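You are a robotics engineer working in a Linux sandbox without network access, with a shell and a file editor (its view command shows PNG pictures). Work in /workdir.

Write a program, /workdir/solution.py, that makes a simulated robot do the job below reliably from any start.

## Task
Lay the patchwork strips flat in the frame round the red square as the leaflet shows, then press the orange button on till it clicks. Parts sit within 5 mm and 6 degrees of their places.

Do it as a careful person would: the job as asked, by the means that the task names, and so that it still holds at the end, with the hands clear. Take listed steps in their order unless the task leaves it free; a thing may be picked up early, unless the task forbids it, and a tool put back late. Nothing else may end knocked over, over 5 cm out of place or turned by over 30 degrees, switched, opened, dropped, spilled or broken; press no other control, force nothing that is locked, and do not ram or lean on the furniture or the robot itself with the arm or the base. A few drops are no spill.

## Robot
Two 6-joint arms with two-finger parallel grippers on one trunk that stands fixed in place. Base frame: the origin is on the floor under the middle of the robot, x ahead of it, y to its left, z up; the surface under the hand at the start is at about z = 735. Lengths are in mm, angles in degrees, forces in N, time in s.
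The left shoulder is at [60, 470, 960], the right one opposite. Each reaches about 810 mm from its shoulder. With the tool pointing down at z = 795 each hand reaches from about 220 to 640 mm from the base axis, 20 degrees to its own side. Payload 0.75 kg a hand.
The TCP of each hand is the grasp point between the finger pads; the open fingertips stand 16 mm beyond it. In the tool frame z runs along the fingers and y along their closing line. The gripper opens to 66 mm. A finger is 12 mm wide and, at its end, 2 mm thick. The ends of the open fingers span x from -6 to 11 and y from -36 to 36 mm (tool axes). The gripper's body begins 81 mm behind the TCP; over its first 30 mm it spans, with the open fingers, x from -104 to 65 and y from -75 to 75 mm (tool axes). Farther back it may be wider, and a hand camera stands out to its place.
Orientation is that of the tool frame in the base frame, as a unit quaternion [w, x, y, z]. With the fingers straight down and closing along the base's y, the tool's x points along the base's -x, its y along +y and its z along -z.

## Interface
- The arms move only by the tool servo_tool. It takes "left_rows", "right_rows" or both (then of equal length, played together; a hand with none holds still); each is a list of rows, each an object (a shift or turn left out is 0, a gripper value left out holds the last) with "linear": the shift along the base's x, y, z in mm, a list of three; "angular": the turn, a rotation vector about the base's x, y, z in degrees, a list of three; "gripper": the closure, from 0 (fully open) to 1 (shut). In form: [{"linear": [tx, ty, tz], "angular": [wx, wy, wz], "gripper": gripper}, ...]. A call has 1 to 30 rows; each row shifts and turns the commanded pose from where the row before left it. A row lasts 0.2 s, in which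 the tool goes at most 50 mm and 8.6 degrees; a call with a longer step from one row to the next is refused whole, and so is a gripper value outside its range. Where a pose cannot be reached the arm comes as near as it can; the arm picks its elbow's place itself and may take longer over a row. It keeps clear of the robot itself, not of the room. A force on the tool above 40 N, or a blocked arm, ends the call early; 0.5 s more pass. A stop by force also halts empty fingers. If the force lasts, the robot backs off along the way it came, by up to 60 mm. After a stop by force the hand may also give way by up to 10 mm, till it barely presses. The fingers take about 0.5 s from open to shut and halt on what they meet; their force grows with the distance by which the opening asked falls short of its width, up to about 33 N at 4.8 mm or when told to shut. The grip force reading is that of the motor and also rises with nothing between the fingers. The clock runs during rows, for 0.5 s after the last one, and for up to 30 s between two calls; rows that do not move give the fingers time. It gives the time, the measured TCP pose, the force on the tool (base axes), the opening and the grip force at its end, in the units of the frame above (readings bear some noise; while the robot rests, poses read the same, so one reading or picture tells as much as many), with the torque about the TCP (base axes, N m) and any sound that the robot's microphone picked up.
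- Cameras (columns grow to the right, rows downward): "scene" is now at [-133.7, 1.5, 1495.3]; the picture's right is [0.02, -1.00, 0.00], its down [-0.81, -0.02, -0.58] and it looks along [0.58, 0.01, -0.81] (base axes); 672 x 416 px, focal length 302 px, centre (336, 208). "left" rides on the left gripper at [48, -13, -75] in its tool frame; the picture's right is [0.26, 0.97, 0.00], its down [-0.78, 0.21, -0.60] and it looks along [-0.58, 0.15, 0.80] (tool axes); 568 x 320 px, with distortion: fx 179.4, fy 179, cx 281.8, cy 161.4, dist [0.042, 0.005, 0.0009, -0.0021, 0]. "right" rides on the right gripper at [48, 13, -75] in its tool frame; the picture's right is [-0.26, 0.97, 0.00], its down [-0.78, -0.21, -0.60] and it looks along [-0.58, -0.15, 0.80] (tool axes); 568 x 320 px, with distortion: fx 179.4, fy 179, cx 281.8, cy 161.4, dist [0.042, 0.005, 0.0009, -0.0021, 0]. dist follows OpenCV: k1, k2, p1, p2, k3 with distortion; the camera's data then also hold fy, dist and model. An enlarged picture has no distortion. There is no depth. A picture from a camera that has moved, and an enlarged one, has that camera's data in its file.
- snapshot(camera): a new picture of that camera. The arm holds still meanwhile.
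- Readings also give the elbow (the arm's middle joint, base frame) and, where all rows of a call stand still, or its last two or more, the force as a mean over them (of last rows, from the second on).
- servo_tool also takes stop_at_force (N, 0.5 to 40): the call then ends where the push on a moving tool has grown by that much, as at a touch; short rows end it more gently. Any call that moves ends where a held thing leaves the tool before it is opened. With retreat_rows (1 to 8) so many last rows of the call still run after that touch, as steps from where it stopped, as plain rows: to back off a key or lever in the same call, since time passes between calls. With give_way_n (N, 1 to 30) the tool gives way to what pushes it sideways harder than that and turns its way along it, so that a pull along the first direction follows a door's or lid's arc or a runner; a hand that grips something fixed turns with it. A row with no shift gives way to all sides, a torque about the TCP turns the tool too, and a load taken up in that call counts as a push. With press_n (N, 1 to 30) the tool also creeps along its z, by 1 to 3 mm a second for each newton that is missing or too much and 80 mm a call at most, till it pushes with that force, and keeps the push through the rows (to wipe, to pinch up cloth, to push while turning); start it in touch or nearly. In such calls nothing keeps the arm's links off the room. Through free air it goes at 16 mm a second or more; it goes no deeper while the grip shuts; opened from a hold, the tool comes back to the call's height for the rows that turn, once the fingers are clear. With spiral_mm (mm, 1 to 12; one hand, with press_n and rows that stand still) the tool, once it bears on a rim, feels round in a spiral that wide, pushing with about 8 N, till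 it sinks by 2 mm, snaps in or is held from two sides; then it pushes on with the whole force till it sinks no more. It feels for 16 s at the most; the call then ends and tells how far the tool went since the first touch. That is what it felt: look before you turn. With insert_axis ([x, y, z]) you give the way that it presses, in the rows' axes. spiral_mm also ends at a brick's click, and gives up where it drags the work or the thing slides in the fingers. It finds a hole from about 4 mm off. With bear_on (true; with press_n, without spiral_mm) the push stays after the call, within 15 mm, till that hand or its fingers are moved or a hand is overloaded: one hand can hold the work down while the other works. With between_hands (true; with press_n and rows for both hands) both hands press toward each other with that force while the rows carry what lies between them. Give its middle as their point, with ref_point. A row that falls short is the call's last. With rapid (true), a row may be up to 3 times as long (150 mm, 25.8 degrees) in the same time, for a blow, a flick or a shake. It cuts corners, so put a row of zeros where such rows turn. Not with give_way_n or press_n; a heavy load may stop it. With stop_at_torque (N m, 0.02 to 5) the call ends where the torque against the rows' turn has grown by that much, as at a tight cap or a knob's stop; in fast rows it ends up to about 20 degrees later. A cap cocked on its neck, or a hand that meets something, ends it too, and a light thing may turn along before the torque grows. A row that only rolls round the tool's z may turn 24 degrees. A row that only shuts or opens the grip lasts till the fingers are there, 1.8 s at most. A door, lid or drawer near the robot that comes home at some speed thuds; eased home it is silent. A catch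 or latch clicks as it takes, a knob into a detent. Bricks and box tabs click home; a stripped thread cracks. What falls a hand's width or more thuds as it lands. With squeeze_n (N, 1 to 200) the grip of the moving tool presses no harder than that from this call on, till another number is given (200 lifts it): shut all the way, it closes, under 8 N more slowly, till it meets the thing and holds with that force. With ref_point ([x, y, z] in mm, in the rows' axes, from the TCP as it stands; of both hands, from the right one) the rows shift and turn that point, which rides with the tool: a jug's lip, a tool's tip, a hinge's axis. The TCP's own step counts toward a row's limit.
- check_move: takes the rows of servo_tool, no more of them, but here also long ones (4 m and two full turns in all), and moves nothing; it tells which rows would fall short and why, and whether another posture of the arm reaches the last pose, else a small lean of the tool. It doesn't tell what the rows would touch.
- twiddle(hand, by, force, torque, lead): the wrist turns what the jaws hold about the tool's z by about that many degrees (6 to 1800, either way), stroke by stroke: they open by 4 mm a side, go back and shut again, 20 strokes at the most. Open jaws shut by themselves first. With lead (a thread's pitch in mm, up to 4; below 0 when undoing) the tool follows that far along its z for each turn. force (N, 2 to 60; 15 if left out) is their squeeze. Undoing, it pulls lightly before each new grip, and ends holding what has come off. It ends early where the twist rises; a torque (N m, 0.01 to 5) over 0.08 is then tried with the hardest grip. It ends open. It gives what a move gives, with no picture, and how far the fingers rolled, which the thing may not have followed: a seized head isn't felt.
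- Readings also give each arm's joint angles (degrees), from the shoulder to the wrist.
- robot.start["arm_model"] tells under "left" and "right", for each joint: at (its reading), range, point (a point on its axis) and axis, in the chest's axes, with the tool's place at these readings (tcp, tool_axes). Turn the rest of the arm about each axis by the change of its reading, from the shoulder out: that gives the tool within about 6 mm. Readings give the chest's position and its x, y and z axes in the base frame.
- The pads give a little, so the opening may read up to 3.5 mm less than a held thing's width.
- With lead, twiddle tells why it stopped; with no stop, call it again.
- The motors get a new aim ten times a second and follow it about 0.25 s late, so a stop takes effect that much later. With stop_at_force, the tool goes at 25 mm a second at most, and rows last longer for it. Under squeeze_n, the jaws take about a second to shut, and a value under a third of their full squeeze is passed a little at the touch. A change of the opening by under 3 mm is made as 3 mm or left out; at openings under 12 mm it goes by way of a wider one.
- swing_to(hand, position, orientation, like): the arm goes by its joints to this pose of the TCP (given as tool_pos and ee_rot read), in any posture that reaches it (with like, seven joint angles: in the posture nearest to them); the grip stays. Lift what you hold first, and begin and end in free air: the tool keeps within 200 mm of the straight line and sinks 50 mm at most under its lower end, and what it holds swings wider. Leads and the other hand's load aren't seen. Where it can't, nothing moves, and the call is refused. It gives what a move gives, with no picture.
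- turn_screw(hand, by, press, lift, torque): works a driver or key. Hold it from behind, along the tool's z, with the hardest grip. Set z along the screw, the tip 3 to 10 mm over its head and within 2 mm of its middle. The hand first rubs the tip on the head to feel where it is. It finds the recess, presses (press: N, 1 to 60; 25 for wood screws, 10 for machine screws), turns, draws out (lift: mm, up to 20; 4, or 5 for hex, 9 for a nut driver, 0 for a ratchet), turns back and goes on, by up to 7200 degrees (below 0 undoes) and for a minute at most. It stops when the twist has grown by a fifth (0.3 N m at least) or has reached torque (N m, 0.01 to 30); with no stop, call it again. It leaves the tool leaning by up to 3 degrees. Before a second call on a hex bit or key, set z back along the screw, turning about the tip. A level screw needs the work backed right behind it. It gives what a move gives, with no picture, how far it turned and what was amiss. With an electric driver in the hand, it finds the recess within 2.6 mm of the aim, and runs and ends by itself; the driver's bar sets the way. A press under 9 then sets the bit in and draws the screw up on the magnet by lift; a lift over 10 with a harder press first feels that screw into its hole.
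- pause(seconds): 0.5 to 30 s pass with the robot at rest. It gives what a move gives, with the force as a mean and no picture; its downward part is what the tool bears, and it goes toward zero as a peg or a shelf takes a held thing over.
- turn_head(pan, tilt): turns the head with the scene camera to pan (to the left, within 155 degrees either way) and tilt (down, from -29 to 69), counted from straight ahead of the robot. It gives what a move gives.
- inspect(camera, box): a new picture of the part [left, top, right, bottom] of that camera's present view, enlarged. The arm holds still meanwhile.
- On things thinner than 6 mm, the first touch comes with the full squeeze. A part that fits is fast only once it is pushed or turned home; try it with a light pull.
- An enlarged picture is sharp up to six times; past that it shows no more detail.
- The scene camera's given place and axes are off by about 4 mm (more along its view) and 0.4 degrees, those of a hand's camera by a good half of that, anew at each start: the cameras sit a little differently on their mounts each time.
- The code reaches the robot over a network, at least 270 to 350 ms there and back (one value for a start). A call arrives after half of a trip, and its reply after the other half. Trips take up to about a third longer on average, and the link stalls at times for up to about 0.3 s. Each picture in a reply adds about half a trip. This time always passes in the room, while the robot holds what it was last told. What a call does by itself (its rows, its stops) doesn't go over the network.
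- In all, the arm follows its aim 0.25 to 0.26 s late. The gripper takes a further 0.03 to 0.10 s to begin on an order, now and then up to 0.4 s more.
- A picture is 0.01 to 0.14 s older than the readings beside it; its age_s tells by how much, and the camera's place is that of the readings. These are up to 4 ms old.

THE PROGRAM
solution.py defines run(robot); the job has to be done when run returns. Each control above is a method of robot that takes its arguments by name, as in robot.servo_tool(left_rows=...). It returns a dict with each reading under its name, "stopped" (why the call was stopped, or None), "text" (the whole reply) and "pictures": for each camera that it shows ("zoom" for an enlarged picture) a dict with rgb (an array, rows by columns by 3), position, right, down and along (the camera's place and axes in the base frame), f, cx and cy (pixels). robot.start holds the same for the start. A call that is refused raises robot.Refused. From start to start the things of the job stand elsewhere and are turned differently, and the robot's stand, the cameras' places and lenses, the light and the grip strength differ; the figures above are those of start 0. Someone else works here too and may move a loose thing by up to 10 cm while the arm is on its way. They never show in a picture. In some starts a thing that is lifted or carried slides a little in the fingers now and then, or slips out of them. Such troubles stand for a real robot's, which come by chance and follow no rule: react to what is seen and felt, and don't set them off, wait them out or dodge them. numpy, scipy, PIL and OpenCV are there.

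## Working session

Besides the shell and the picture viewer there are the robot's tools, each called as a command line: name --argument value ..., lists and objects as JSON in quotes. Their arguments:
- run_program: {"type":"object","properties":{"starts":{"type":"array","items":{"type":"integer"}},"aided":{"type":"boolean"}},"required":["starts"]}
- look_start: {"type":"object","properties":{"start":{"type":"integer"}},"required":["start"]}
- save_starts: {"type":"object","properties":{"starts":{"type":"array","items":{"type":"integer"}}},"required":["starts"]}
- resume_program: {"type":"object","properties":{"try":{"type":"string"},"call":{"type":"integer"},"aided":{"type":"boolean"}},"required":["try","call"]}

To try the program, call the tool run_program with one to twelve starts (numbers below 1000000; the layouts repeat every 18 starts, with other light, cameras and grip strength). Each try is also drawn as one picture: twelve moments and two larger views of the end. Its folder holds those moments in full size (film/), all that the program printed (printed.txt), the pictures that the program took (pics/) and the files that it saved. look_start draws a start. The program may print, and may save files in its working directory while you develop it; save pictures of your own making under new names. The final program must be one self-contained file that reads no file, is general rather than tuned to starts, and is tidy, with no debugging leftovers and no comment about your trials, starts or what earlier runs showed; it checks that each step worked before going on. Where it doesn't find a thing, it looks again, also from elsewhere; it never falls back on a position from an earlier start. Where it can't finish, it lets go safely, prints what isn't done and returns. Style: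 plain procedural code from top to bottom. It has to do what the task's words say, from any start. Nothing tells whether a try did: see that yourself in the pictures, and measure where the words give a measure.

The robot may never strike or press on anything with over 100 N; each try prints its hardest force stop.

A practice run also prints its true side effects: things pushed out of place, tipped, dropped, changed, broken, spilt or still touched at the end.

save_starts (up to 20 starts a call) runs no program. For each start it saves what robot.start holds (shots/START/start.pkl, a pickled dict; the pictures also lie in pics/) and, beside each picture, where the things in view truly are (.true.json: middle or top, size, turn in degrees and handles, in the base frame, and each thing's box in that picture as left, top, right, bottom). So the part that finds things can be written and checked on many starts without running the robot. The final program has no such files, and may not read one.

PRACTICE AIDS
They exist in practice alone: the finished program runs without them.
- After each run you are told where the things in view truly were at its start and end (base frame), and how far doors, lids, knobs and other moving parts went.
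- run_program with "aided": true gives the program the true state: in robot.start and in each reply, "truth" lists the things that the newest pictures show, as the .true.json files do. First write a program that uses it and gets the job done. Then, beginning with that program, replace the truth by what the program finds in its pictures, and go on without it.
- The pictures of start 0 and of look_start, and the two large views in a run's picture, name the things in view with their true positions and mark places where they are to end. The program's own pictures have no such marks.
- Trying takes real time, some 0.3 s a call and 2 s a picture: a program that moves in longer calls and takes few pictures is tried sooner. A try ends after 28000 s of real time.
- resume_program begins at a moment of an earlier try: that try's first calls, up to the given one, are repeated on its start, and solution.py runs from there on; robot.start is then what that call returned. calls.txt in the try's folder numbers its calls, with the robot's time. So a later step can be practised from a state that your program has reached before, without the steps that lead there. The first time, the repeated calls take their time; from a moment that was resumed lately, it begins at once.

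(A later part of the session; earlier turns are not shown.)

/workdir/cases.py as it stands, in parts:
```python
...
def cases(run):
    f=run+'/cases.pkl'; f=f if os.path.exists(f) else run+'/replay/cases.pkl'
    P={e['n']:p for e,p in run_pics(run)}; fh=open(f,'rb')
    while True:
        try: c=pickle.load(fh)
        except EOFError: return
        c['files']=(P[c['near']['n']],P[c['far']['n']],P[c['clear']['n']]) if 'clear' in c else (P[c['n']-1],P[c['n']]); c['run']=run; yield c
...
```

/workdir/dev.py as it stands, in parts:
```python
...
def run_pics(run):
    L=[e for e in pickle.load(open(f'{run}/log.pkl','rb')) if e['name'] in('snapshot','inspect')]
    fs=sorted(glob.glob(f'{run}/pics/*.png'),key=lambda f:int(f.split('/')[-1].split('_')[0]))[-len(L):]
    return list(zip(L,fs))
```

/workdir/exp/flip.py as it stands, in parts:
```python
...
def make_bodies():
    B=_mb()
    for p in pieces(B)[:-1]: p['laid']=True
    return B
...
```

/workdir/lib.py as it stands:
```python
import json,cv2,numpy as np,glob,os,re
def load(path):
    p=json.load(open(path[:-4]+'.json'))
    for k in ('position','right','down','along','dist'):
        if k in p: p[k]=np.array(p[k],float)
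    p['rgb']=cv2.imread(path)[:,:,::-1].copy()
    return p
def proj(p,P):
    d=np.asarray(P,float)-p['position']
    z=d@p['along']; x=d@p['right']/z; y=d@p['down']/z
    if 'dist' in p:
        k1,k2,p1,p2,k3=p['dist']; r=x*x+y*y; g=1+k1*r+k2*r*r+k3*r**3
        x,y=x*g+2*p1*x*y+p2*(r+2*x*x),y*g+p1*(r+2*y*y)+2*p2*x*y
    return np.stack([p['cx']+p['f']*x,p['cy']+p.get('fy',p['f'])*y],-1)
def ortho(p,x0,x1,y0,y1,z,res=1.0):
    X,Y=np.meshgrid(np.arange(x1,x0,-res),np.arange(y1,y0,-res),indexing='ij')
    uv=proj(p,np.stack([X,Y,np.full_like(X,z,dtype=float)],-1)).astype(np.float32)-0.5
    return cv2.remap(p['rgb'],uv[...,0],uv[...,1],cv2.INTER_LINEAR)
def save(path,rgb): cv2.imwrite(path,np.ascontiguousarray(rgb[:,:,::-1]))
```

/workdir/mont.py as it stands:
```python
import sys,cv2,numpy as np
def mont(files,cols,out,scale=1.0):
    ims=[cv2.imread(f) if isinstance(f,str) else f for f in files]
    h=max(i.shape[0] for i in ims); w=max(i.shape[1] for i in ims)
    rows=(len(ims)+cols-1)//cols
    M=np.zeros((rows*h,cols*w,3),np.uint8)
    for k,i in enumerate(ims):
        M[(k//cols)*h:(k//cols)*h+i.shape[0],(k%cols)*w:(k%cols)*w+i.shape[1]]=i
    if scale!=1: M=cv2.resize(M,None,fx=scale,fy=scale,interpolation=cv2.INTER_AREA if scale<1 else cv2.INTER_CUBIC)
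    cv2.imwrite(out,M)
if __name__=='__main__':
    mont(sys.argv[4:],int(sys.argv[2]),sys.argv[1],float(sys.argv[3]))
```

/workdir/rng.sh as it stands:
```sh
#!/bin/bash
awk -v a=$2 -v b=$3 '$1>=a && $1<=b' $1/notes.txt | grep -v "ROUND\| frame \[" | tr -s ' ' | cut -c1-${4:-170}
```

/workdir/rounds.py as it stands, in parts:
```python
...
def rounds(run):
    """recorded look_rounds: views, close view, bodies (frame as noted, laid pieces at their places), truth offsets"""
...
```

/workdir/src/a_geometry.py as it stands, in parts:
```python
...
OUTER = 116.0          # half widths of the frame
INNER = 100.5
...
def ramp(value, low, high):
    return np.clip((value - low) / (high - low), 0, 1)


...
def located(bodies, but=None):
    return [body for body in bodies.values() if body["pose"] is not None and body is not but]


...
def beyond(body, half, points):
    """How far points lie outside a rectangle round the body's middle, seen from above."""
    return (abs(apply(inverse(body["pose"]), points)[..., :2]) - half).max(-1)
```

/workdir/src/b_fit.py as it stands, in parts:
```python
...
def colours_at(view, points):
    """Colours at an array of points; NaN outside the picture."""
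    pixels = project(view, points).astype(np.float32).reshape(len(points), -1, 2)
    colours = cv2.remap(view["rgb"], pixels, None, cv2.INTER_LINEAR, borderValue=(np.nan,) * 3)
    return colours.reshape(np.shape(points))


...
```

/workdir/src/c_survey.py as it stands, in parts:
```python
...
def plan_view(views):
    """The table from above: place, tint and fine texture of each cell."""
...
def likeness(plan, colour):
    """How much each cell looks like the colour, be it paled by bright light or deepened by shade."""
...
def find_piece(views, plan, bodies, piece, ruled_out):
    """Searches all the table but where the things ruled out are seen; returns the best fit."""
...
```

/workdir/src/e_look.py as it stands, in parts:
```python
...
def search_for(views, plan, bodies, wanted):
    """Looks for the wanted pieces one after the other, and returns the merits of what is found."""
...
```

```bash
cd /workdir && cat devhead.py devtail.py exp/drops.py
```

```text
# ---- dev helpers
def dev_truth(body):
    for t in BOT.truth or []:
        w=t['name'].split()[0]
        if (body['name']=='frame' and w=='patchwork') or ('size' in body and w==body['colour'] and (w in('red','orange') or abs(max(t['size'])-body['size'][0])<3)): return t
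DEV={'off':np.zeros(3)}
def dev_err(body,pose):
    t=dev_truth(body)
    if t is None: return ''
    per=360/body.get('turns',4)
    return 'ERR %s yaw %.1f tilt %.0f/%s'%(pose[:3,3]-t['centre']-DEV['off'],(yaw_of(pose)-t['yaw']+per/2)%per-per/2,np.degrees(np.arccos(min(1,pose[2,2]))),t['tilt'])
def dev_draw(view,bodies,k=1.5):
    im=cv2.resize((255*(view['rgb']/255)**.7).astype(np.uint8),None,fx=k,fy=k,interpolation=cv2.INTER_CUBIC)
    eye=view['pose'][:3,3]
    for b in bodies:
        if b['name']=='leaflet': continue
        m,h,n,_=outline(eye,b)
        ok=~hidden(eye,m,[o for o in bodies if o is not b]+[c for c in view['covers'] if c['name']!=b['name']],2.5)
        A=(project(view,m-h*.4)+.5)*k-.5; B=(project(view,m+h*.4)+.5)*k-.5
        for a,c in zip(A[ok],B[ok]):
            if abs(a).max()<4000 and abs(c).max()<4000: cv2.line(im,tuple((a*16).astype(int)),tuple((c*16).astype(int)),(255,0,255) if b.get('mark') else (0,255,255),1,cv2.LINE_AA,4)
    return im[:,:,::-1]
def dev_look(job,arm,piece,look,far,fits,best,n):
    near=look['near']; tool=look['fingers']['pose']
    T=best['trusts']; f=lambda l:'%.2f/%d'%(support(l),sum(map(len,l)))
    note('    look',twist_between(tool,best['tool']),'marks',f(T[:n-1]),'fing',f(T[n-1:n]),*(['piece',f(T[-2:-1]),f(T[-1:]),'g',best['guess'],[round(float(x['support']),2) for x in fits],twist_between(piece['pose'] if not arm['held'] else best['tool']@arm['grip'],best['pose']),dev_err(piece,best['pose'])] if piece else []))
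    ch=best['tool']@inverse(tool); B=located(job['bodies'],but=piece)+([dict(piece,pose=best['pose'],mark=1)] if piece else [])+[dict(look['fingers'],pose=best['tool'])]
    cv=lambda v:[dict(c,pose=ch@c['pose']) for c in v['covers']]
    cv2.imwrite('look%04d.jpg'%BOT.n,np.hstack([dev_draw(dict(near,pose=ch@near['pose'],covers=cv(near)),B,1.3),dev_draw(dict(far,covers=cv(far)),B,1)[:416]]) if far['rgb'].shape[0]>=416 else np.hstack([dev_draw(dict(near,pose=ch@near['pose'],covers=cv(near)),B,1.3)[:far['rgb'].shape[0]],dev_draw(dict(far,covers=cv(far)),B,1)]))
def dev_round(job,close):
    B=job['bodies']; t=dev_truth(B['frame']); out=[]
    if t: DEV['off']=np.r_[B['frame']['pose'][:2,3]-t['centre'][:2],0]
    for p in pieces(B):
        if near_place(B,p):
            d=(inverse(B['frame']['pose'])@p['pose'])[:3,3]-p['place'][:3,3]; per=360/p['turns']
            y=(yaw_of(p['pose'])-yaw_of(place_of(B,p))+per/2)%per-per/2; q=dev_truth(p)
            out.append('%s%d(%.1f %.1f %.1fd%s)'%(p['colour'][:2],p['size'][0],d[0],d[1],y,'' if p['sure'] else ' UP'))
            if q and t:
                e=apply(turn(z=-yaw_of(B['frame']['pose'])),np.array(q['centre'])-[*t['centre'][:2],MAT_Z])-p['place'][:3,3]
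                if np.abs(e-d).max()>1.4: out[-1]+='!%s'%e
    note('ROUND frame',B['frame']['pose'][:2,3],yaw_of(B['frame']['pose']),' '.join(out))
    cv2.imwrite('round%04d.jpg'%BOT.n,dev_draw(close,located(B)))

def dev_step(job,arm,piece,label):
    B=job['bodies']; P=place_of(B,piece); keep=BOT.truth; BOT.truth=BOT.last.get('truth'); q,t=dev_truth(piece),dev_truth(B['frame']); BOT.truth=keep
    out=[]
    if arm['held']: out+=['think',(inverse(P)@true_pose(arm)@arm['grip'])[:3,3]]
    if q and t:
        per=360/piece['turns']; F=shift(*t['centre'][:2],MAT_Z)@turn(z=yaw_of(B['frame']['pose']))
        out+=['true',apply(inverse(F@piece['place']),q['centre']),'yaw %.1f tilt %s'%((q['yaw']-yaw_of(P)+per/2)%per-per/2,q['tilt'])]
    note('   >',label,*out,'F',arm['force'])
def dev_case(job,arm,piece,doubt,look,clear,guesses):
    near,far=look['near'],look['far']
    q=dev_truth(piece) if piece else None
    c=dict(n=BOT.n,doubt=doubt,piece=piece and piece['name'],poses={k:(b['pose'],b['sure']) for k,b in job['bodies'].items()},tool=look['fingers']['pose'],clear={k:v for k,v in clear.items() if k!='rgb'},opening=arm['opening'],held=bool(arm['held']),
      near={k:v for k,v in near.items() if k!='rgb'},far={k:v for k,v in far.items() if k!='rgb'},guesses=guesses if piece else None,truth=q,off=DEV['off'],grip=arm.get('grip'))
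    _pickle.dump(c,open('cases.pkl','ab'))


# ---- dev only
import pickle as _pickle, time as _time
LOG=[]; _run=run; _OUT=open('notes.txt','w'); _T0=_time.time()
np.set_printoptions(precision=1,suppress=True,linewidth=200)
class _Proxy:
    def __init__(s,r): s._r=r; s.start=r.start; s.Refused=r.Refused; s.n=0; s.truth=r.start.get('truth'); s.last=r.start
    def __getattr__(s,name):
        def call(**kw):
            out=getattr(s._r,name)(**kw); s.n+=1
            if out.get('pictures') and 'truth' in out: s.truth=out['truth']
            if 'left_tool_pos' in out: s.last=out
            LOG.append(dict(n=s.n,name=name,kw=kw,out={k:v for k,v in out.items() if k!='pictures'}))
            if out.get('stopped'): note('STOPPED',out['stopped'])
            return out
        return call
def note(*a):
    print(BOT.n,*[round(float(x),2) if isinstance(x,(float,np.floating)) else x for x in a],file=_OUT,flush=True)
def run(robot):
    global BOT
    BOT=_Proxy(robot); open('source.py','w').write(open('solution.py').read())
    if 'left' not in (robot.start.get('pictures') or {}): BOT.start=dict(robot.start,pictures={c:BOT.snapshot(camera=c)['pictures'][c] for c in('left','right')})
    try: _run(BOT)
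    finally:
        _pickle.dump(LOG,open('log.pkl','wb')); print('calls',BOT.n,'real',round(_time.time()-_T0),'cpu',round(_time.process_time()))
_carry=carry
def carry(job,plan,offset):
    arm=plan['arm']; b=arm['held']
    r=DEV.setdefault('rng',np.random.default_rng(int(abs(job['scene']['pose'][:3,3]).sum()*1000)))
    if plan['base'] is job['bodies']['frame'] and not b.get('dropped') and r.random()<0.25:
        b['dropped']=True
        goal=raised(arm,tool_for(arm,plan,offset),20); back=(true_pose(arm)-goal)[:3,3]*[1,1,0]; k=r.uniform(0,.4)
        t=moved(goal,np.r_[k*back,0,0,r.normal()*k*80])
        travel(job,arm,t if strain(arm,t[None])[0]<1 else goal)
        note('DROP',b['name'],k); set_fingers(arm,arm['opening']+8); lift_hand(arm,25); set_fingers(arm,0)
    _carry(job,plan,offset)
```

```bash
cd /workdir && cat cases.py dev.py | head -60; grep -n "ROUND" runs/040_start77/notes.txt | tail -8; grep -n "ROUND" runs/040_start79/notes.txt | tail -9; ./rng.sh runs/040_start72 359 386 260
```

```text
from dev import *
import os
def cases(run):
    f=run+'/cases.pkl'; f=f if os.path.exists(f) else run+'/replay/cases.pkl'
    P={e['n']:p for e,p in run_pics(run)}; fh=open(f,'rb')
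    while True:
        try: c=pickle.load(fh)
        except EOFError: return
        c['files']=(P[c['near']['n']],P[c['far']['n']],P[c['clear']['n']]) if 'clear' in c else (P[c['n']-1],P[c['n']]); c['run']=run; yield c
def setup(c,B):
    for k,(p,s) in c['poses'].items(): B[k].update(pose=p,sure=s)
    return [dict(c[k],rgb=load(f)['rgb'].astype(np.float32)) for k,f in zip(('near','far'),c['files'])]
def fit_case(c,B,guesses=None):
    near,far=setup(c,B); piece=B[c['piece']]; tool=c['tool']; origin=tool[:3,3]
    hand, still = c['doubt'] * np.diag([2, 2, 2, 0.7, 0.7, 0.7]), np.zeros((6, 6))
    marks = [(near, body, np.c_[-hand, still]) for body in located(B, but=piece) if body["sure"]]
    marks.append((dict(far, covers=far["covers"][::2]), fingertips(c, tool), np.c_[hand, still]))
    fits=[]
    if 'clear' in c: far=dict(c['clear'],rgb=load(c['files'][2])['rgb'].astype(np.float32))
    for pose,spread,favour in guesses or c['guesses']:
        own = np.c_[hand if c["held"] else still, recentred(spread, pose, origin)]
        links = [(near, dict(piece, pose=pose), own - np.c_[hand, still]),(far, dict(piece, pose=pose), own)]
        u,t = fit_edges(marks + links, located(B), origin)
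        fits.append(dict(tool=moved(tool, hand @ u[:6]),pose=about(origin, own @ u) @ pose,marks=support(t[:len(marks)]),support=support(t[-2:]),favour=favour,nfar=len(t[-1])))
    return fits
import glob,pickle,re,json,time,sys
import lib
from lib import load,save
from mont import mont
for _f in sorted(glob.glob('/workdir/src/[a-y]_*.py')): exec(compile(open(_f).read(),_f,'exec'))
np.set_printoptions(precision=2,suppress=True,linewidth=200)
def truth_bodies(things):
    B=[]
    for t in things:
        c=t['name'].split()[0]; s=t['size']
        if c=='patchwork': B.append(dict(name='frame',colour='brown',solids=frame_solids(),pose=shift(*t['centre'][:2],MAT_Z)@turn(z=t['yaw']+90),tilt=0))
        elif c=='orange': pass
        else: B.append(dict(name=f'{c} {int(s[0])}',colour=c,size=np.array(s),cloth=True,solids=[block(s,1.5)],pose=shift(*t['centre'])@turn(z=t['yaw']),tilt=t['tilt']))
    return B
def shot_truth(s):
    T={}
    for c in ['scene','left','right']:
        for t in json.load(open(f'/workdir/shots/{s%18}/pics/000_{c}.true.json'))['things']: T[(t['name'],tuple(t['size']))]=t
    return list(T.values())
def draw(view,bodies,k=2,occl=True,gamma=.7):
    im=cv2.resize((255*(view['rgb']/255)**gamma).astype(np.uint8),None,fx=k,fy=k,interpolation=cv2.INTER_CUBIC)
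    eye=view['pose'][:3,3]
    for b in bodies:
        m,h,n,cr=outline(eye,b); rim=~cr
        ok=~hidden(eye,m,[o for o in bodies if o is not b]+(view['covers'] if not any(b is c for c in view['covers']) else []),2.5) if occl else np.ones(len(m),bool)
        A=(project(view,m-h*.6)+.5)*k-.5; B=(project(view,m+h*.6)+.5)*k-.5
        for a,c,r in zip(A[ok],B[ok],rim[ok]):
            if abs(a).max()<4000 and abs(c).max()<4000: cv2.line(im,tuple((a*16).astype(int)),tuple((c*16).astype(int)),(0,255,255) if r else (255,0,255),1,cv2.LINE_AA,4)
    return im[:,:,::-1]
import kin
def tool_T(r,h):
    p,R=kin.pose(r,h); T=shift(*p); T[:3,:3]=R; return T
def run_pics(run):
    L=[e for e in pickle.load(open(f'{run}/log.pkl','rb')) if e['name'] in('snapshot','inspect')]
    fs=sorted(glob.glob(f'{run}/pics/*.png'),key=lambda f:int(f.split('/')[-1].split('_')[0]))[-len(L):]
331:384 ROUND frame [410.  -52.5] -0.15 re40(-0.8 -0.1 -0.2d) ye40(-0.7 -1.3 -0.2d) pi60(-1.5 -1.1 -0.2d) te60(-1.1 -0.7 -0.8d) bl80(-1.2 0.2 0.3d) cr80(-0.6 -0.7 -0.5d)
337:392 ROUND frame [410.  -52.5] -0.11 re40(-0.9 -0.2 -0.5d) ye40(-0.8 -1.3 -0.1d) pi60(-1.5 -1.0 -0.2d) te60(-1.1 -0.7 -0.9d) bl80(-1.3 0.2 0.2d) cr80(-0.7 -0.7 -0.5d)
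350:406 ROUND frame [410.  -52.5] -0.16 re40(-0.9 -0.3 -0.7d) ye40(-0.9 -1.3 -0.1d) pi60(-1.5 -1.1 -0.2d) te60(-1.1 -0.7 -0.9d) bl80(-1.3 0.2 0.3d) cr80(-0.6 -0.6 -0.5d) ye100(32.6 -7.9 -3.7d UP)![-6.9 -4.   0. ]
363:420 ROUND frame [410.  -52.5] -0.13 re40(-0.9 -0.2 -0.7d) ye40(-1.0 -1.3 -0.2d) pi60(-1.5 -1.1 -0.2d) te60(-1.1 -0.7 -0.9d) bl80(-1.3 0.2 0.2d) cr80(-0.6 -0.6 -0.5d)
369:428 ROUND frame [410.  -52.6] -0.1 re40(-0.9 -0.2 -0.8d) ye40(-1.1 -1.3 -0.2d) pi60(-1.5 -1.0 -0.2d) te60(-1.1 -0.6 -1.0d) bl80(-1.3 0.2 0.2d) cr80(-0.7 -0.7 -0.5d)
395:454 ROUND frame [410.  -52.6] -0.19 re40(-1.0 -0.2 -0.6d) ye40(-1.1 -1.3 -0.2d) pi60(-1.6 -1.0 -0.3d) te60(-1.1 -0.6 -1.1d) bl80(-1.4 0.4 0.4d) cr80(-0.7 -0.7 -0.5d)
418:481 ROUND frame [410.  -52.5] -0.13 re40(-0.9 -0.2 -0.8d) ye40(-1.1 -1.3 -0.3d) pi60(-1.6 -1.0 -0.3d) te60(-1.1 -0.7 -1.0d) bl80(-1.1 0.2 0.3d) cr80(-0.6 -0.6 -0.5d)
429:495 ROUND frame [410.  -52.5] -0.13 re40(-0.9 -0.2 -0.9d) ye40(-1.1 -1.3 -0.3d) pi60(-1.6 -1.1 -0.2d) te60(-1.1 -0.7 -1.0d) bl80(-0.9 0.2 0.3d) cr80(-0.6 -0.7 -0.6d) ye100(-7.0 -5.1 -2.7d)
340:406 ROUND frame [408.3 -14.5] -0.02 re40(-0.9 -0.2 -0.2d) ye40(-0.6 -0.9 0.2d) pi60(-0.9 -3.5 -0.3d) te60(-0.6 -0.5 0.0d) bl80(-0.9 -0.5 0.3d) cr80(0.9 -0.2 -0.0d)
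348:417 ROUND frame [408.3 -14.5] -0.02 re40(-0.9 -0.1 -0.2d) ye40(-0.6 -0.9 0.1d) pi60(-0.9 -3.5 -0.3d) te60(-0.6 -0.5 0.0d) bl80(-0.9 -0.5 0.3d) cr80(0.9 -0.2 -0.0d)
356:425 ROUND frame [408.3 -14.5] -0.04 re40(-0.9 -0.1 -0.2d) ye40(-0.6 -0.9 0.1d) pi60(-0.9 -3.5 -0.3d) te60(-0.7 -0.5 0.1d) bl80(-1.0 -0.5 0.3d) cr80(0.9 -0.2 -0.0d)
379:451 ROUND frame [408.3 -14.5] -0.01 re40(-0.9 -0.2 -0.2d) ye40(-0.6 -0.9 0.1d) pi60(-0.9 -3.5 -0.3d) te60(-0.7 -0.5 0.0d) bl80(-0.9 -0.5 0.3d) cr80(0.9 -0.2 -0.0d)
389:459 ROUND frame [408.3 -14.5] -0.03 re40(-0.9 -0.1 -0.2d) ye40(-0.6 -0.8 -0.0d) pi60(-0.9 -3.5 -0.3d) te60(-0.7 -0.4 0.1d) bl80(-0.9 -0.5 0.3d) cr80(0.9 -0.2 -0.0d)
402:473 ROUND frame [408.3 -14.6] -0.03 re40(-0.9 -0.1 -0.2d) ye40(-0.6 -0.8 0.0d) pi60(-0.9 -3.5 -0.3d) te60(-0.7 -0.4 0.0d) bl80(-0.9 -0.5 0.3d) cr80(0.9 -0.1 -0.0d)
413:487 ROUND frame [408.4 -14.5] -0.0 re40(-0.9 -0.2 -0.3d) ye40(-0.6 -0.9 0.0d) pi60(-1.0 -3.5 -0.3d) te60(-0.7 -0.5 0.0d) bl80(-0.9 -0.6 0.3d) cr80(0.9 -0.2 -0.0d)
421:495 ROUND frame [408.4 -14.5] -0.0 re40(-0.9 -0.2 -0.2d) ye40(-0.6 -0.9 -0.0d) pi60(-0.9 -3.5 -0.3d) te60(-0.7 -0.5 0.0d) bl80(-0.9 -0.6 0.3d) cr80(0.9 -0.2 -0.0d)
440:519 ROUND frame [408.3 -14.5] -0.02 re40(-0.9 -0.2 -0.2d) ye40(-0.6 -0.9 -0.0d) pi60(-0.9 -3.5 -0.3d) te60(-0.7 -0.5 0.0d) bl80(-0.9 -0.5 0.3d) cr80(0.9 -0.2 -0.0d)
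359 SETBACK the cream 80 mm strip slipped out
360 travel 19 0.0
364 found cream 80 mm strip [461.6 -48.3 756. ] True 0.78 [1.2] ERR [ 12.7 -1.4 -16. ] yaw -0.7 tilt 0/0
364 PUSH cream 80 mm strip 1 [ 1. 33.5 -33.4 0. ]
364 STAND right [460.8 -61.9 771.7 44.9 -6. 0. ] 0.12
364 travel 17 0.0
367 look [-0.7 0.1 -0.7 -0.1 0.2 0.1] marks 0.77/151 fing 0.32/18
368 miss [ 0.7 -0.4 -2.1 0.1 -0.2 -0.4] -1.8
370 look [-0.3 0.3 -0.1 0. 0. 0.1] marks 0.74/149 fing 0.31/17
371 miss [-1.6 -0.9 -1.5 -0.3 0.4 -0.3] -1.5
372 miss [ 0.7 -0.2 -0.4 0.1 -0. -0.1] -0.6
372 > ready true [ 31.9 -11.9 16. ] yaw 1.2 tilt 0 F [ 7.4 8. -0.6]
373 miss [ 2.3 -1.5 0.4 -0.3 0.1 -0.4] -0.3
373 > pushed true [ 5.9 -18. 16. ] yaw -1.8 tilt 0 F [-7.4 -8.4 -0.3]
374 miss [ 1.8 -0.3 -0.2 0. 0. -0.3] -2.8
379 travel 17 0.0
381 look [ 0.3 -0.4 0.2 0.1 -0.1 -0.2] marks 0.73/113 fing 0.45/15 piece 0.00/0 0.73/22 g 2 [0.82, 0.7, 0.73, 0.39, 0.1, 0.07, 0.52, 0.4] [-4.5 -0.6 -0.3 -0. -1.2 -2. ] ERR [ 13.5 5.4 -16.3] yaw -0.1 tilt 1/0
381 AFTER cream 80 mm strip True [-3.2 0.8 -0.3 0. ] 0.73
384 weak yellow 40 mm strip 0
384 travel 8 0.0
```

```bash
cd /workdir && cat src/a_geometry* src/b_fit*
```

```text
import cv2
import numpy as np
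from scipy import ndimage
from scipy.optimize import linprog
from scipy.spatial import ConvexHull
from scipy.spatial.transform import Rotation

# ---------------------------------------------------------------- the kit

TABLE_Z = 735.0
MAT_Z = 741.0
MAT = np.array([360.0, 880.0])
FLOOR = 7.0            # heights in the frame, from its underside
WALL = 16.0
PIN_TOP = 29.0
OUTER = 116.0          # half widths of the frame
INNER = 100.5
WIDTH = 20.0           # section of a strip
THICK = 16.0
TIP = 16.0             # from the tool point to the ends of the fingers

# The gripper's rail, bracket, motor and camera, as corners in the tool's axes.
GRIPPER_BOXES = [([-22, -75, -112], [22, 75, -81]), ([-104, -24, -135], [-22, 24, -78]),
                 ([-28, -25, -225], [28, 25, -112]), ([22, -30, -112], [66, 30, -68])]

RINGS = [
    [("yellow", 40), ("pink", 60), ("teal", 60), ("blue", 80)],
    [("cream", 80), ("yellow", 100), ("green", 100), ("purple", 120)],
    [("pink", 120), ("white", 140), ("blue", 140), ("teal", 160)],
    [("yellow", 160), ("cream", 180), ("purple", 180), ("green", 200)],
]

# Log ratios of red and of blue to green, against the grey of the mat.
TINTS = {"red": (0.94, -0.06), "orange": (0.65, -0.7), "yellow": (0.14, -0.52), "pink": (0.27, 0.05),
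         "teal": (-0.49, 0.02), "blue": (-0.15, 0.39), "cream": (0.1, -0.18), "green": (-0.3, -0.37),
         "purple": (0.28, 0.39), "white": (0.0, 0.0), "brown": (0.3, -0.23), "wood": (0.15, -0.24),
         "grey": (0.0, 0.0)}


class Setback(Exception):
    """A step did not go as planned; the arms withdraw and the table is looked over again."""


# ---------------------------------------------------------------- geometry

X, Y, Z = np.eye(3)


def unit(v):
    return v / (np.linalg.norm(v, axis=-1, keepdims=True) + 1e-12)


def bell(value, width):
    return np.exp(-0.5 * (value / width) ** 2)


def ramp(value, low, high):
    return np.clip((value - low) / (high - low), 0, 1)


def shift(x=0.0, y=0.0, z=0.0):
    T = np.eye(4)
    T[:3, 3] = x, y, z
    return T


def turn(x=0.0, y=0.0, z=0.0):
    """The pose turned by a rotation vector in degrees."""
    T = np.eye(4)
    T[:3, :3] = cv2.Rodrigues(np.radians([x, y, z]))[0]
    return T


def inverse(T):
    return np.linalg.inv(T)


def apply(T, points):
    return np.asarray(points, float) @ T[:3, :3].T + T[:3, 3]


def moved(T, twist):
    """The pose shifted by twist[:3] and turned about its own origin by twist[3:], in base axes."""
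    out = turn(*twist[3:]) @ T
    out[..., :3, 3] = T[..., :3, 3] + twist[:3]
    return out


def twist_between(A, B):
    spin = Rotation.from_matrix(B[:3, :3] @ A[:3, :3].T).as_rotvec(degrees=True)
    return np.r_[B[:3, 3] - A[:3, 3], spin]


def yaw_of(T):
    return np.degrees(np.arctan2(T[1, 0], T[0, 0]))


def corners(low, high):
    return np.array([[x, y, z] for x in (low[0], high[0]) for y in (low[1], high[1])
                     for z in (low[2], high[2])], float)


def convex(points, radius=0.0, shortest=7.0, piece=14.0):
    """A convex solid rounded by radius: its faces, and its edges cut into short pieces."""
    points = np.asarray(points, float)
    hull = ConvexHull(points)
    edges = []
    for i, neighbours in enumerate(hull.neighbors):
        for k, j in enumerate(neighbours):
            first, second = hull.equations[i, :3], hull.equations[j, :3]
            a, b = points[np.delete(hull.simplices[i], k)]
            length = np.linalg.norm(b - a)
            if j > i and first @ second < 0.9999 and length >= shortest:
                count = int(np.ceil(length / piece))
                step = (b - a) / count
                edges += [[a + step * (m + 0.5), step / 2, first, second] for m in range(count)]
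    planes = np.unique(hull.equations.round(6), axis=0) - [0, 0, 0, radius]
    return {"points": points, "planes": planes, "radius": radius,
            "edges": np.array(edges).reshape(-1, 4, 3)}


def block(size, radius=0.0, centre=(0, 0, 0), **cut):
    half = np.array(size) / 2 - radius
    return convex(corners(-half, half) + centre, radius, **cut)


def frame_solids():
    profile = [(OUTER, 0), (OUTER, WALL - 3), (OUTER - 3, WALL), (INNER + 1.5, WALL),
               (INNER, WALL - 1.5), (INNER, FLOOR)]
    wall = [[r, side * r, z] for r, z in profile for side in (-1, 1)]
    solids = [convex(apply(turn(z=90 * k), wall), shortest=50) for k in range(4)]
    return solids + [block([6, 6, PIN_TOP - FLOOR + 2], 2.95, [0, 0, (PIN_TOP + FLOOR - 2) / 2])]


def button_solids():
    angles = np.radians(np.arange(0, 360, 22.5))
    rings = [(9.55, -4.0), (9.55, 1.3), (4.5, 4.0)]
    return [convex([[r * np.cos(a), r * np.sin(a), z] for r, z in rings for a in angles], 3.0, shortest=1.5)]


def finger_points(opening, shares):
    """Corners of cuts through both fingers, at shares of the way from their ends to where they bend."""
    end = corners([-2.1, 0, TIP], [7.75, 2.1, TIP])[::2]
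    bend = corners([-15, 3.5, -20], [14, 20.5, -20])[::2]
    finger = np.concatenate([end + share * (bend - end) for share in shares]) + [0, opening / 2, 0]
    return np.array([finger, finger * [1, -1, 1]])


def fingertip_solids(opening):
    blades = [convex(points, piece=4) for points in finger_points(opening, [0, 1])]
    return [dict(blade, edges=blade["edges"][blade["edges"][:, 0, 2] > -5]) for blade in blades]


def finger_solids(opening, margin):
    knuckle = np.r_[corners([-23, 5, -50], [24, 25, -42]), corners([-18, 6, -81], [16, 25, -80])]
    knuckles = [np.r_[bend, (knuckle + [0, opening / 2, 0]) * [1, side, 1]]
                for bend, side in zip(finger_points(opening, [1]), (1, -1))]
    return [convex(points, margin) for points in [*finger_points(opening, [0, 1]), *knuckles]]


def gripper_points(opening):
    """Points of the fingers and the gripper's body that would touch something first."""
    boxes = [corners(*box) for box in GRIPPER_BOXES]
    middles = [(box[1::2] + box[[3, 7, 1, 5]]) / 2 for box in boxes]
    return np.concatenate([*finger_points(opening, [0, 0.14, 0.28, 0.45, 0.7, 1]), *boxes, *middles])


def hidden(eye, points, bodies, slack=1.0):
    """Which points lie behind some body, seen from eye."""
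    out = np.zeros(len(points), bool)
    reach = 1 - slack / np.linalg.norm(points - eye, axis=1)
    for body in bodies:
        local = inverse(body["pose"])
        start, rays = apply(local, eye), (points - eye) @ local[:3, :3].T
        for solid in body["solids"]:
            normals = solid["planes"][:, :3]
            rate = rays @ normals.T
            cross = -(normals @ start + solid["planes"][:, 3]) / np.where(abs(rate) < 1e-9, 1e-9, rate)
            enter = np.where(rate < 0, cross, 0).max(1)
            leave = np.where(rate >= 0, cross, 9).min(1)
            out |= (enter < leave) & (enter < reach)
    return out


def make_bodies():
    """All things on the table, the pieces in the leaflet's order, each with its place in the frame."""
    def body(name, colour, solids, **more):
        return name, dict(name=name, colour=colour, solids=solids, pose=None, sure=False, laid=False,
                          tries=0, pushes=[], rests=[], hands=[], misses=[], **more)

    level = FLOOR + THICK / 2
    board = apply(turn(y=30), corners([-3, -212, 0], [20, 212, 300]))
    bodies = [body("mat", "grey", [block([*MAT, 6], 0, [0, 0, -3], piece=30)]),
              body("leaflet", "grey", [convex(board)]),
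              body("frame", "brown", frame_solids()),
              body("red square", "red", [block([39.6, 39.6, THICK], 1.5, piece=8)], cloth=True,
                   size=np.array([40, 40, THICK]), turns=4, place=shift(z=level), ring=0)]
    for ring, strips in enumerate(RINGS, 1):
        for side, (colour, length) in enumerate(strips):
            # A strip's x runs along it and its y points away from the red square.
            place = turn(z=-90 * (side + 1)) @ shift(-10 if side in (1, 2) else 0, 10 + WIDTH * ring, level)
            solid = block([length - 0.4, WIDTH - 0.4, THICK], 1.5, piece=9)
            bodies.append(body(f"{colour} {length} mm strip", colour, [solid], cloth=True,
                               size=np.array([length, WIDTH, THICK]), turns=2, place=place, ring=ring))
    bodies.append(body("orange button", "orange", button_solids(), size=np.array([25.0, 25.0, 14.0]),
                       clicked=False, turns=12, place=shift(z=FLOOR + THICK + 7), ring=5))
    return {name: dict(body, number=number) for number, (name, body) in enumerate(bodies)}


def pieces(bodies):
    return [body for body in bodies.values() if "size" in body]


def located(bodies, but=None):
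    return [body for body in bodies.values() if body["pose"] is not None and body is not but]


def clearance(points, bodies):
    """For each point, about how far it is from the nearest of the bodies."""
    least = np.full(np.shape(points)[:-1], 999.0)
    for body in bodies:
        local = apply(inverse(body["pose"]), points)
        for solid in body["solids"]:
            least = np.minimum(least, (local @ solid["planes"][:, :3].T + solid["planes"][:, 3]).max(-1))
    return least


def beyond(body, half, points):
    """How far points lie outside a rectangle round the body's middle, seen from above."""
    return (abs(apply(inverse(body["pose"]), points)[..., :2]) - half).max(-1)


# ---------------------------------------------------------------- fitting models to pictures

SCAN = 32              # samples to either side of an edge


def as_view(picture):
    pose = np.eye(4)
    pose[:3] = np.array([picture[key] for key in ("right", "down", "along", "position")], float).T
    pose[:3, :3] = Rotation.from_matrix(pose[:3, :3]).as_matrix()
    return {"rgb": np.asarray(picture["rgb"], np.float32), "pose": pose, "grey": np.zeros(2),
            "n": BOT.n if "BOT" in globals() else 0,  # dev
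            "f": np.array([picture["f"], picture.get("fy", picture["f"])]),
            "centre": np.array([picture["cx"], picture["cy"]]) - 0.5,
            "dist": np.array(picture.get("dist", np.zeros(5)), float), "covers": []}


def moved_view(view, motion):
    covers = [dict(cover, pose=motion @ cover["pose"]) for cover in view["covers"]]
    return dict(view, pose=motion @ view["pose"], covers=covers)


def project(view, points):
    """Pixels of points; far outside the picture for those behind the camera."""
    local = apply(inverse(view["pose"]), points)
    depth = np.maximum(local[..., 2], 0.2 * np.linalg.norm(local, axis=-1))
    x, y = local[..., 0] / depth, local[..., 1] / depth
    k1, k2, p1, p2, k3 = view["dist"]
    r = x * x + y * y
    gain = 1 + r * (k1 + r * (k2 + r * k3))
    bent = np.stack([x * gain + 2 * p1 * x * y + p2 * (r + 2 * x * x),
                     y * gain + p1 * (r + 2 * y * y) + 2 * p2 * x * y], -1)
    return np.where(local[..., 2:] > 0, bent * view["f"] + view["centre"], -9999)


def colours_at(view, points):
    """Colours at an array of points; NaN outside the picture."""
    pixels = project(view, points).astype(np.float32).reshape(len(points), -1, 2)
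    colours = cv2.remap(view["rgb"], pixels, None, cv2.INTER_LINEAR, borderValue=(np.nan,) * 3)
    return colours.reshape(np.shape(points))


def tint(rgb):
    """Log ratios of red and blue to green, and log brightness; deep yellows all count alike."""
    log = np.log(rgb + 6.0)
    return np.stack([log[..., 0] - log[..., 1], np.maximum(log[..., 2] - log[..., 1], -0.72), log.mean(-1)], -1)


def outline(eye, body):
    """Pieces of the body's edges that face the eye: middle, half length, normal, and whether a crease."""
    start = apply(inverse(body["pose"]), eye)
    found = []
    for solid in body["solids"]:
        middle, half, first, second = solid["edges"].transpose(1, 0, 2)
        sight = unit(start - middle)
        facing = np.sort([(first * sight).sum(1), (second * sight).sum(1)], axis=0)
        # Cloth that is seen at a grazing angle does not show its colour.
        grazing = 0.2 * body.get("cloth", False)
        rim = (facing[0] < grazing) & (facing[1] >= grazing)
        crease = (facing[0] > 0.25) & body.get("cloth", False)
        outward = unit(first + second)
        normal = unit(np.cross(half, sight))
        downward = (first - second) * np.sign((second - first) @ body["pose"][2, :3] + 1e-9)[:, None]
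        normal *= np.sign((normal * np.where(rim[:, None], outward, downward)).sum(1, keepdims=True) + 1e-9)
        middle = middle + solid["radius"] * np.where(rim[:, None], normal, outward)
        found.append(np.c_[middle, half, normal, crease][rim | crease])
    found = np.concatenate(found)
    axes = body["pose"][:3, :3]
    return apply(body["pose"], found[:, :3]), found[:, 3:6] @ axes.T, found[:, 6:9] @ axes.T, found[:, 9] > 0


def lever(points, normals, origin):
    """How far each point goes along its normal per unit of a twist about origin."""
    return np.c_[normals, np.radians(np.cross(points - origin, normals))]


def either_side(profile, widths):
    """Means of each profile over so many samples before and after each sample."""
    index, each = np.arange(2 * SCAN + 1), np.arange(len(profile))[:, None]
    width = np.minimum(np.maximum(widths.round().astype(int), 1)[:, None], np.minimum(index, 2 * SCAN - index))
    total = np.cumsum(profile, 1) - profile / 2
    count = np.maximum(width, 1)[..., None]
    return (total - total[each, index - width]) / count, (total[each, index + width] - total) / count


def contrast(inside, outside):
    """How much two patches differ in tint, brightness and roughness."""
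    change = (tint(inside[..., :3]) - tint(outside[..., :3])) * [1, 1, 0.6]
    return np.hypot(np.linalg.norm(change, axis=-1), inside[..., 3] - outside[..., 3])


def scan_edges(view, body, spread, bodies, origin, scale):
    """For each visible piece of the body's edges, how edge-like the picture is at each offset across it."""
    eye = view["pose"][:3, 3]
    middle, half, normal, crease = outline(eye, body)
    others = [b for b in bodies if b["name"] != body["name"]] + view["covers"]
    probes = np.concatenate([middle + 0.7 * half, middle - 0.7 * half])
    seen = np.isfinite(colours_at(view, probes)[:, 0])
    if seen.any():
        seen &= ~(hidden(eye, probes, others, 2.5) | hidden(eye, probes, [body], 12.0))
    seen = seen.reshape(2, -1).all(0)
    sight = unit(middle - eye)
    pixel = np.linalg.norm(middle - eye, axis=1) * (sight @ view["pose"][:3, 2]) / view["f"][0]
    seen &= (pixel > 0) & (pixel < 2.6) & (np.linalg.norm(np.cross(half, sight), axis=1) > 0.6 * pixel)
    if not seen.any():
        return None
    middle, half, normal, crease, pixel = (a[seen] for a in (middle, half, normal, crease, pixel))
    effect = lever(middle, normal, origin) @ spread
    step = np.maximum(np.maximum(0.5 * pixel, 0.15), (3 * scale * np.linalg.norm(effect, axis=1) + 5) / SCAN)
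    across = np.arange(-SCAN, SCAN + 1)[None, :, None, None] * (step[:, None] * normal)[:, None, None]
    along = np.linspace(-0.9, 0.9, 10)[None, None, :, None] * half[:, None, None]
    samples = colours_at(view, middle[:, None, None] + across + along)
    blind = np.isnan(samples[..., 0]).any(2)
    samples = np.nan_to_num(samples)
    profile = np.dstack([samples.mean(2), np.log(samples[..., 2] + 6).std(2), blind])

    inside, outside = either_side(profile, np.maximum(1.6, 2.5 * pixel) / step)
    strength = contrast(inside, outside)
    if body.get("cloth"):
        # The pattern of the cloth makes edges too, but they vanish over a wider stretch.
        strength = np.minimum(strength, 1.3 * contrast(*either_side(profile, 5.0 / step)))
    own = np.array(TINTS[body["colour"]])
    apart = np.linalg.norm(tint(np.array([inside, outside])[..., :3])[..., :2] - view["grey"] - own, axis=-1)
    strength *= 0.1 + 0.9 * bell(np.maximum(apart[0], apart[1] * crease[:, None]), 0.12 + 0.35 * np.linalg.norm(own))
    strength[inside[..., 4] + outside[..., 4] > 0] = 0
    slope = (np.gradient(profile[..., :3], axis=1) * unit(outside[..., :3] - inside[..., :3])).sum(-1)
    return {"effect": effect, "step": step, "pixel": pixel, "score": strength / (strength + 0.15),
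            "slope": ndimage.gaussian_filter1d(slope, 1.0, axis=1)}


def search_edges(effect, step, score):
    """A rough guess at the unknowns, by trying many at random, six unknowns at a time."""
    random, guess = np.random.default_rng(0), np.zeros(effect.shape[1])
    for first in range(0, len(guess), 6):
        part = effect[:, first:first + 6]
        each = np.flatnonzero(abs(part).sum(1) > 0)
        if len(each) == 0:
            continue
        tries = random.normal(size=(3000, part.shape[1]))
        tries[:1000] *= 0.4
        for blur, scatter in ((3.0, 0.3), (2.0, 0.15), (1.2, 0.07), (0.8, 0.03), (0.6, 0.0)):
            smooth = ndimage.gaussian_filter1d(score ** 2, blur, axis=1)
            at = np.rint((effect[each] @ guess + tries @ part[each].T) / step[each]).astype(int) + SCAN
            merit = smooth[each, np.clip(at, 0, 2 * SCAN)].mean(1) * np.exp(-0.008 * (tries ** 2).sum(1))
            best = tries[np.argsort(-merit)[:40]]
            tries = np.r_[best, np.repeat(best, 25, 0) + scatter * random.normal(size=(1000, part.shape[1]))]
        guess[first:first + 6] = best[0]
    return guess


def match_edges(scans, start, search):
    """The unknowns that lay the models' edges on those of the pictures, and how well each edge agrees."""
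    effect, step, pixel, score, slope = (np.concatenate([s[key] for s in scans])
                                         for key in ("effect", "step", "pixel", "score", "slope"))
    each, index = np.arange(len(step)), np.arange(-SCAN, SCAN + 1)
    noise = 0.3 + 0.4 * pixel
    change = search_edges(effect, step, score) if search else 0 * start
    for window in (3.0, 2.0, 1.5):
        gap = (index * step[:, None] - (effect @ change)[:, None]) / noise[:, None]
        peak = np.argmax(score * bell(gap, 2.5 * window), 1)
        near = bell(index + SCAN - peak[:, None], 2.5) * np.maximum(slope, 1e-3) ** 2
        offset = step * (near @ index) / near.sum(1)
        for _ in range(4):
            trust = ramp(score[each, peak], 0, 0.4) ** 2
            trust /= (1 + ((offset - effect @ change) / (window * noise)) ** 2) ** 2
            weighted = effect.T * trust / noise ** 2 / 3
            change = np.linalg.solve(weighted @ effect + np.eye(len(start)), weighted @ offset - start)
    return start + change, trust


def about(origin, twist):
    """The motion that a twist about origin makes."""
    return moved(shift(*origin), twist) @ shift(*-origin)


def fit_edges(links, bodies, origin):
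    """Fits unknowns of unit spread to pictures.

    A link (view, body, spread) says that in this view the body is off by the twist spread @ unknowns about
    origin. Returns the unknowns and, for each link, how well each visible edge agrees (0 to 1).
    """
    unknowns = np.zeros(links[0][2].shape[1])
    for scale in (1.0, 0.4):
        scans = []
        for view, body, spread in links:
            back = inverse(about(origin, spread @ unknowns))
            scans.append(scan_edges(moved_view(view, back), body, spread, bodies, origin, scale))
        if not any(scans):
            return 0 * unknowns, [np.zeros(0) for _ in links]
        unknowns, trust = match_edges([scan for scan in scans if scan], unknowns, scale == 1.0)
    return unknowns, np.split(trust, np.cumsum([len(scan["step"]) if scan else 0 for scan in scans])[:-1])


def support(trusts):
    """The share of the visible edges that agree."""
    return np.concatenate(trusts).sum() / max(sum(map(len, trusts)), 4)


def fit_body(views, body, bodies, spread):
    """Where the body truly lies, near its supposed pose."""
    unknowns, trusts = fit_edges([(view, body, spread) for view in views], bodies, body["pose"][:3, 3])
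    return {"pose": moved(body["pose"], spread @ unknowns), "support": support(trusts)}
```

```bash
cd /workdir && cat > t63.py <<'EOF'
from rounds import *
import sys
class BOT: n=0
def note(*a): pass
def drop_cases(run):
    drops=[(int(m[1]),m[2]) for l in open(run+'/notes.txt') for m in [re.match(r'(\d+) DROP (.*) \S+$',l)] if m]
    C=list(cases(run)); R=list(rounds(run)); P={e['n']:e for e,p in run_pics(run)}
    for n,name in drops:
        r=next((r for r in R if r['n']>n),None)
        if r is None: continue
        c=[c for c in C if c['n']<=n][-1]
        B=make_bodies()
        for k,(p,s) in c['poses'].items(): B[k].update(pose=p,sure=s)
        B['frame']['pose']=r['B']['frame']['pose']
        p=B[name]; p.update(pose=None,sure=False,tries=1)
        T=[t for k in range(r['n']-4,r['n']+1) if k in P for t in P[k]['out'].get('truth') or [] if t['name'].split()[0]==p['colour'] and (p['ring']==0 or abs(max(t['size'])-p['size'][0])<3)]
        yield dict(n=n,B=B,piece=p,views=r['views'](),close=r['close'](),truth=T[-1] if T else None)
if __name__=='__main__':
    for run in sys.argv[1:]:
        for d in drop_cases(run):
            B,p=d['B'],d['piece']; plan=plan_view(d['views'])
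            search_for(d['views'],plan,B,[p]) if 0 else None
            fits=[find_piece(d['views'],plan,B,p,located(B))]
            if not fits[0]['sure']:
                fits.append(find_piece(d['views'],plan,B,p,[b for b in located(B) if 'size' not in b or b['colour']==p['colour']]))
            f=max(fits,key=lambda f:f['merit']); t=d['truth']
            print(run[-7:],d['n'],p['name'],f['sure'],round(f['support'],2),round(f['merit'],2),[x['all'] for x in fits],None if f['pose'] is None else f['pose'][:3,3]-(t['centre'] if t else 0),t and (t['tilt'],t['centre'][2]),flush=True)
EOF
python3 t63.py runs/040_start* 2>&1 | sed 's/np.float64//g'
```

```text
start72 210 pink 60 mm strip True 0.88 1.29 [[(1.29)]] [-0.08 -5.19  0.  ] (0, 756.0)
start72 354 cream 80 mm strip True 0.78 1.23 [[(1.23)]] [ 13.59  -6.32 -16.  ] (0, 772.0)
start74 317 teal 60 mm strip False 0.45 0.59 [[(0.09), (0.4), (0.51)], [(-0.13), (0.49), (0.59)]] [ 1.2  -8.16 -9.61] (33, 763.0)
start74 498 yellow 100 mm strip False 0.59 0.81 [[(0.33), (0.65), (0.8)], [(0.34), (0.6), (0.81)]] [  6.83  -7.29 -10.19] (0, 772.0)
start74 1024 orange button True 0.75 1.07 [[], [(1.07)]] [440.19 -93.78 771.  ] None
start76 272 blue 80 mm strip True 0.94 1.29 [[(1.29)]] [1.66 5.07 0.  ] (0, 756.0)
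start76 426 purple 120 mm strip False 0.65 1.03 [[(0.53), (0.57), (0.82)], [(0.8), (1.03)]] [ 10.04   5.42 -10.76] (0, 772.0)
start76 507 pink 120 mm strip True 0.79 1.11 [[(0.35), (0.68), (0.86)], [(0.89), (1.11)]] [1.48 5.56 0.  ] (4, 772.0)
start76 749 cream 180 mm strip False 0.71 0.72 [[(0.38), (0.4), (0.72)], [(0.33), (0.38), (0.71)]] [-10.    25.47  -8.21] (0, 766.0)
start77 206 teal 60 mm strip True 0.84 1.27 [[(1.27)]] [1.69 0.88 0.  ] (0, 756.0)
start77 375 yellow 100 mm strip False 0.0 0.45 [[(0.24), (0.27), (0.31)], [(0.24), (0.27), (0.31)]] None (0, 756.0)
start79 397 yellow 100 mm strip False 0.0 0.45 [[(0.08), (0.3), (0.38)], [(0.08), (0.3), (0.38)]] None (90, 758.0)
start82 124 red square True 0.8 1.27 [[(1.27)]] [ 3.62 -2.57  0.  ] (0, 756.0)
start82 316 blue 80 mm strip True 0.79 1.19 [[(1.19)]] [ 3.79 -2.93  0.  ] (0, 749.0)
start82 367 cream 80 mm strip False 0.82 1.16 [[(0.81), (1.16)], [(0.81), (1.16)]] [ 5.32 -4.36 -1.77] (9, 762.0)
start82 734 teal 160 mm strip True 0.81 1.21 [[(1.21)]] [ 4.17 -3.49  0.  ] (0, 749.0)
start82 908 purple 180 mm strip True 0.81 1.19 [[(-0.1), (0.03), (0.07)], [(0.97), (1.19)]] [348.79 -91.09 772.  ] None
start83 456 purple 120 mm strip True 0.85 1.31 [[(1.31)]] [-1.15 -6.93  0.  ] (0, 756.0)
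start83 806 purple 180 mm strip False 0.45 0.82 [[(0.52), (0.66), (0.75)], [(0.64), (0.65), (0.82)]] [ 427.11 -253.13  756.35] None
start84 318 teal 60 mm strip True 0.86 1.16 [[(0.33), (0.36), (1.16)]] [  9.93   8.12 -17.  ] (0, 766.0)
start84 599 green 100 mm strip False 0.89 1.2 [[(0.15), (0.71), (1.16)], [(1.2)]] [  8.46   3.14 -13.74] (6, 767.0)
start84 795 blue 140 mm strip False 0.9 1.25 [[(0.52), (0.77), (1.08)], [(0.96), (1.25)]] [  5.38   5.26 -10.43] (6, 771.0)
start84 1059 green 200 mm strip True 0.76 1.12 [[(0.87), (0.97), (1.12)]] [424.99  93.41 749.  ] None
```

```bash
cd /workdir && cat > t64.py <<'EOF'
from t63 import *
rows=[]
for run in sys.argv[1:]:
    for d in drop_cases(run):
        B,p=d['B'],d['piece']
        if p['colour']!='yellow': continue
        plan=plan_view(d['views'])
        m=beyond(B['frame'],OUTER+30,plan['points'])<0; i,j=np.nonzero(m); sl=np.s_[i.min():i.min()+116,j.min():j.min()+116]
        ev=likeness(plan,'yellow'); on=beyond(B['frame'],OUTER,plan['points'])<0
        wov=ramp(plan['texture']-on,0.3,1.3)
        col=np.nan_to_num(colours_at(d['close'],plan['points']))/255
        g=lambda a:np.dstack([a]*3)
        t=plan['tints'][...,:2]
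        rows.append(np.hstack([col[sl]**.7,g(ev[sl]),g(wov[sl]),g(ramp(t[...,1],-0.1,-0.7)[sl]),g(likeness(plan,'wood')[sl])]))
        c=np.array(d['truth']['centre']); near=np.linalg.norm(plan['points'][...,:2]-c[:2],axis=-1)<6
        print(run,'strip tint',t[near].mean(0),'floor',np.median(t[(beyond(B['frame'],INNER,plan['points'])<-5)],0))
cv2.imwrite('pics/m.png',cv2.resize((np.vstack(rows)*255).astype(np.uint8),None,fx=2.5,fy=2.5)[:,:,::-1])
EOF
python3 t64.py runs/040_start77 runs/040_start79 runs/040_start74
```

```text
runs/040_start77 strip tint [ 0.12 -0.41] floor [ 0.14 -0.22]
runs/040_start79 strip tint [ 0.14 -0.41] floor [ 0.15 -0.22]
runs/040_start74 strip tint [ 0.04 -0.06] floor [ 0.14 -0.22]
```

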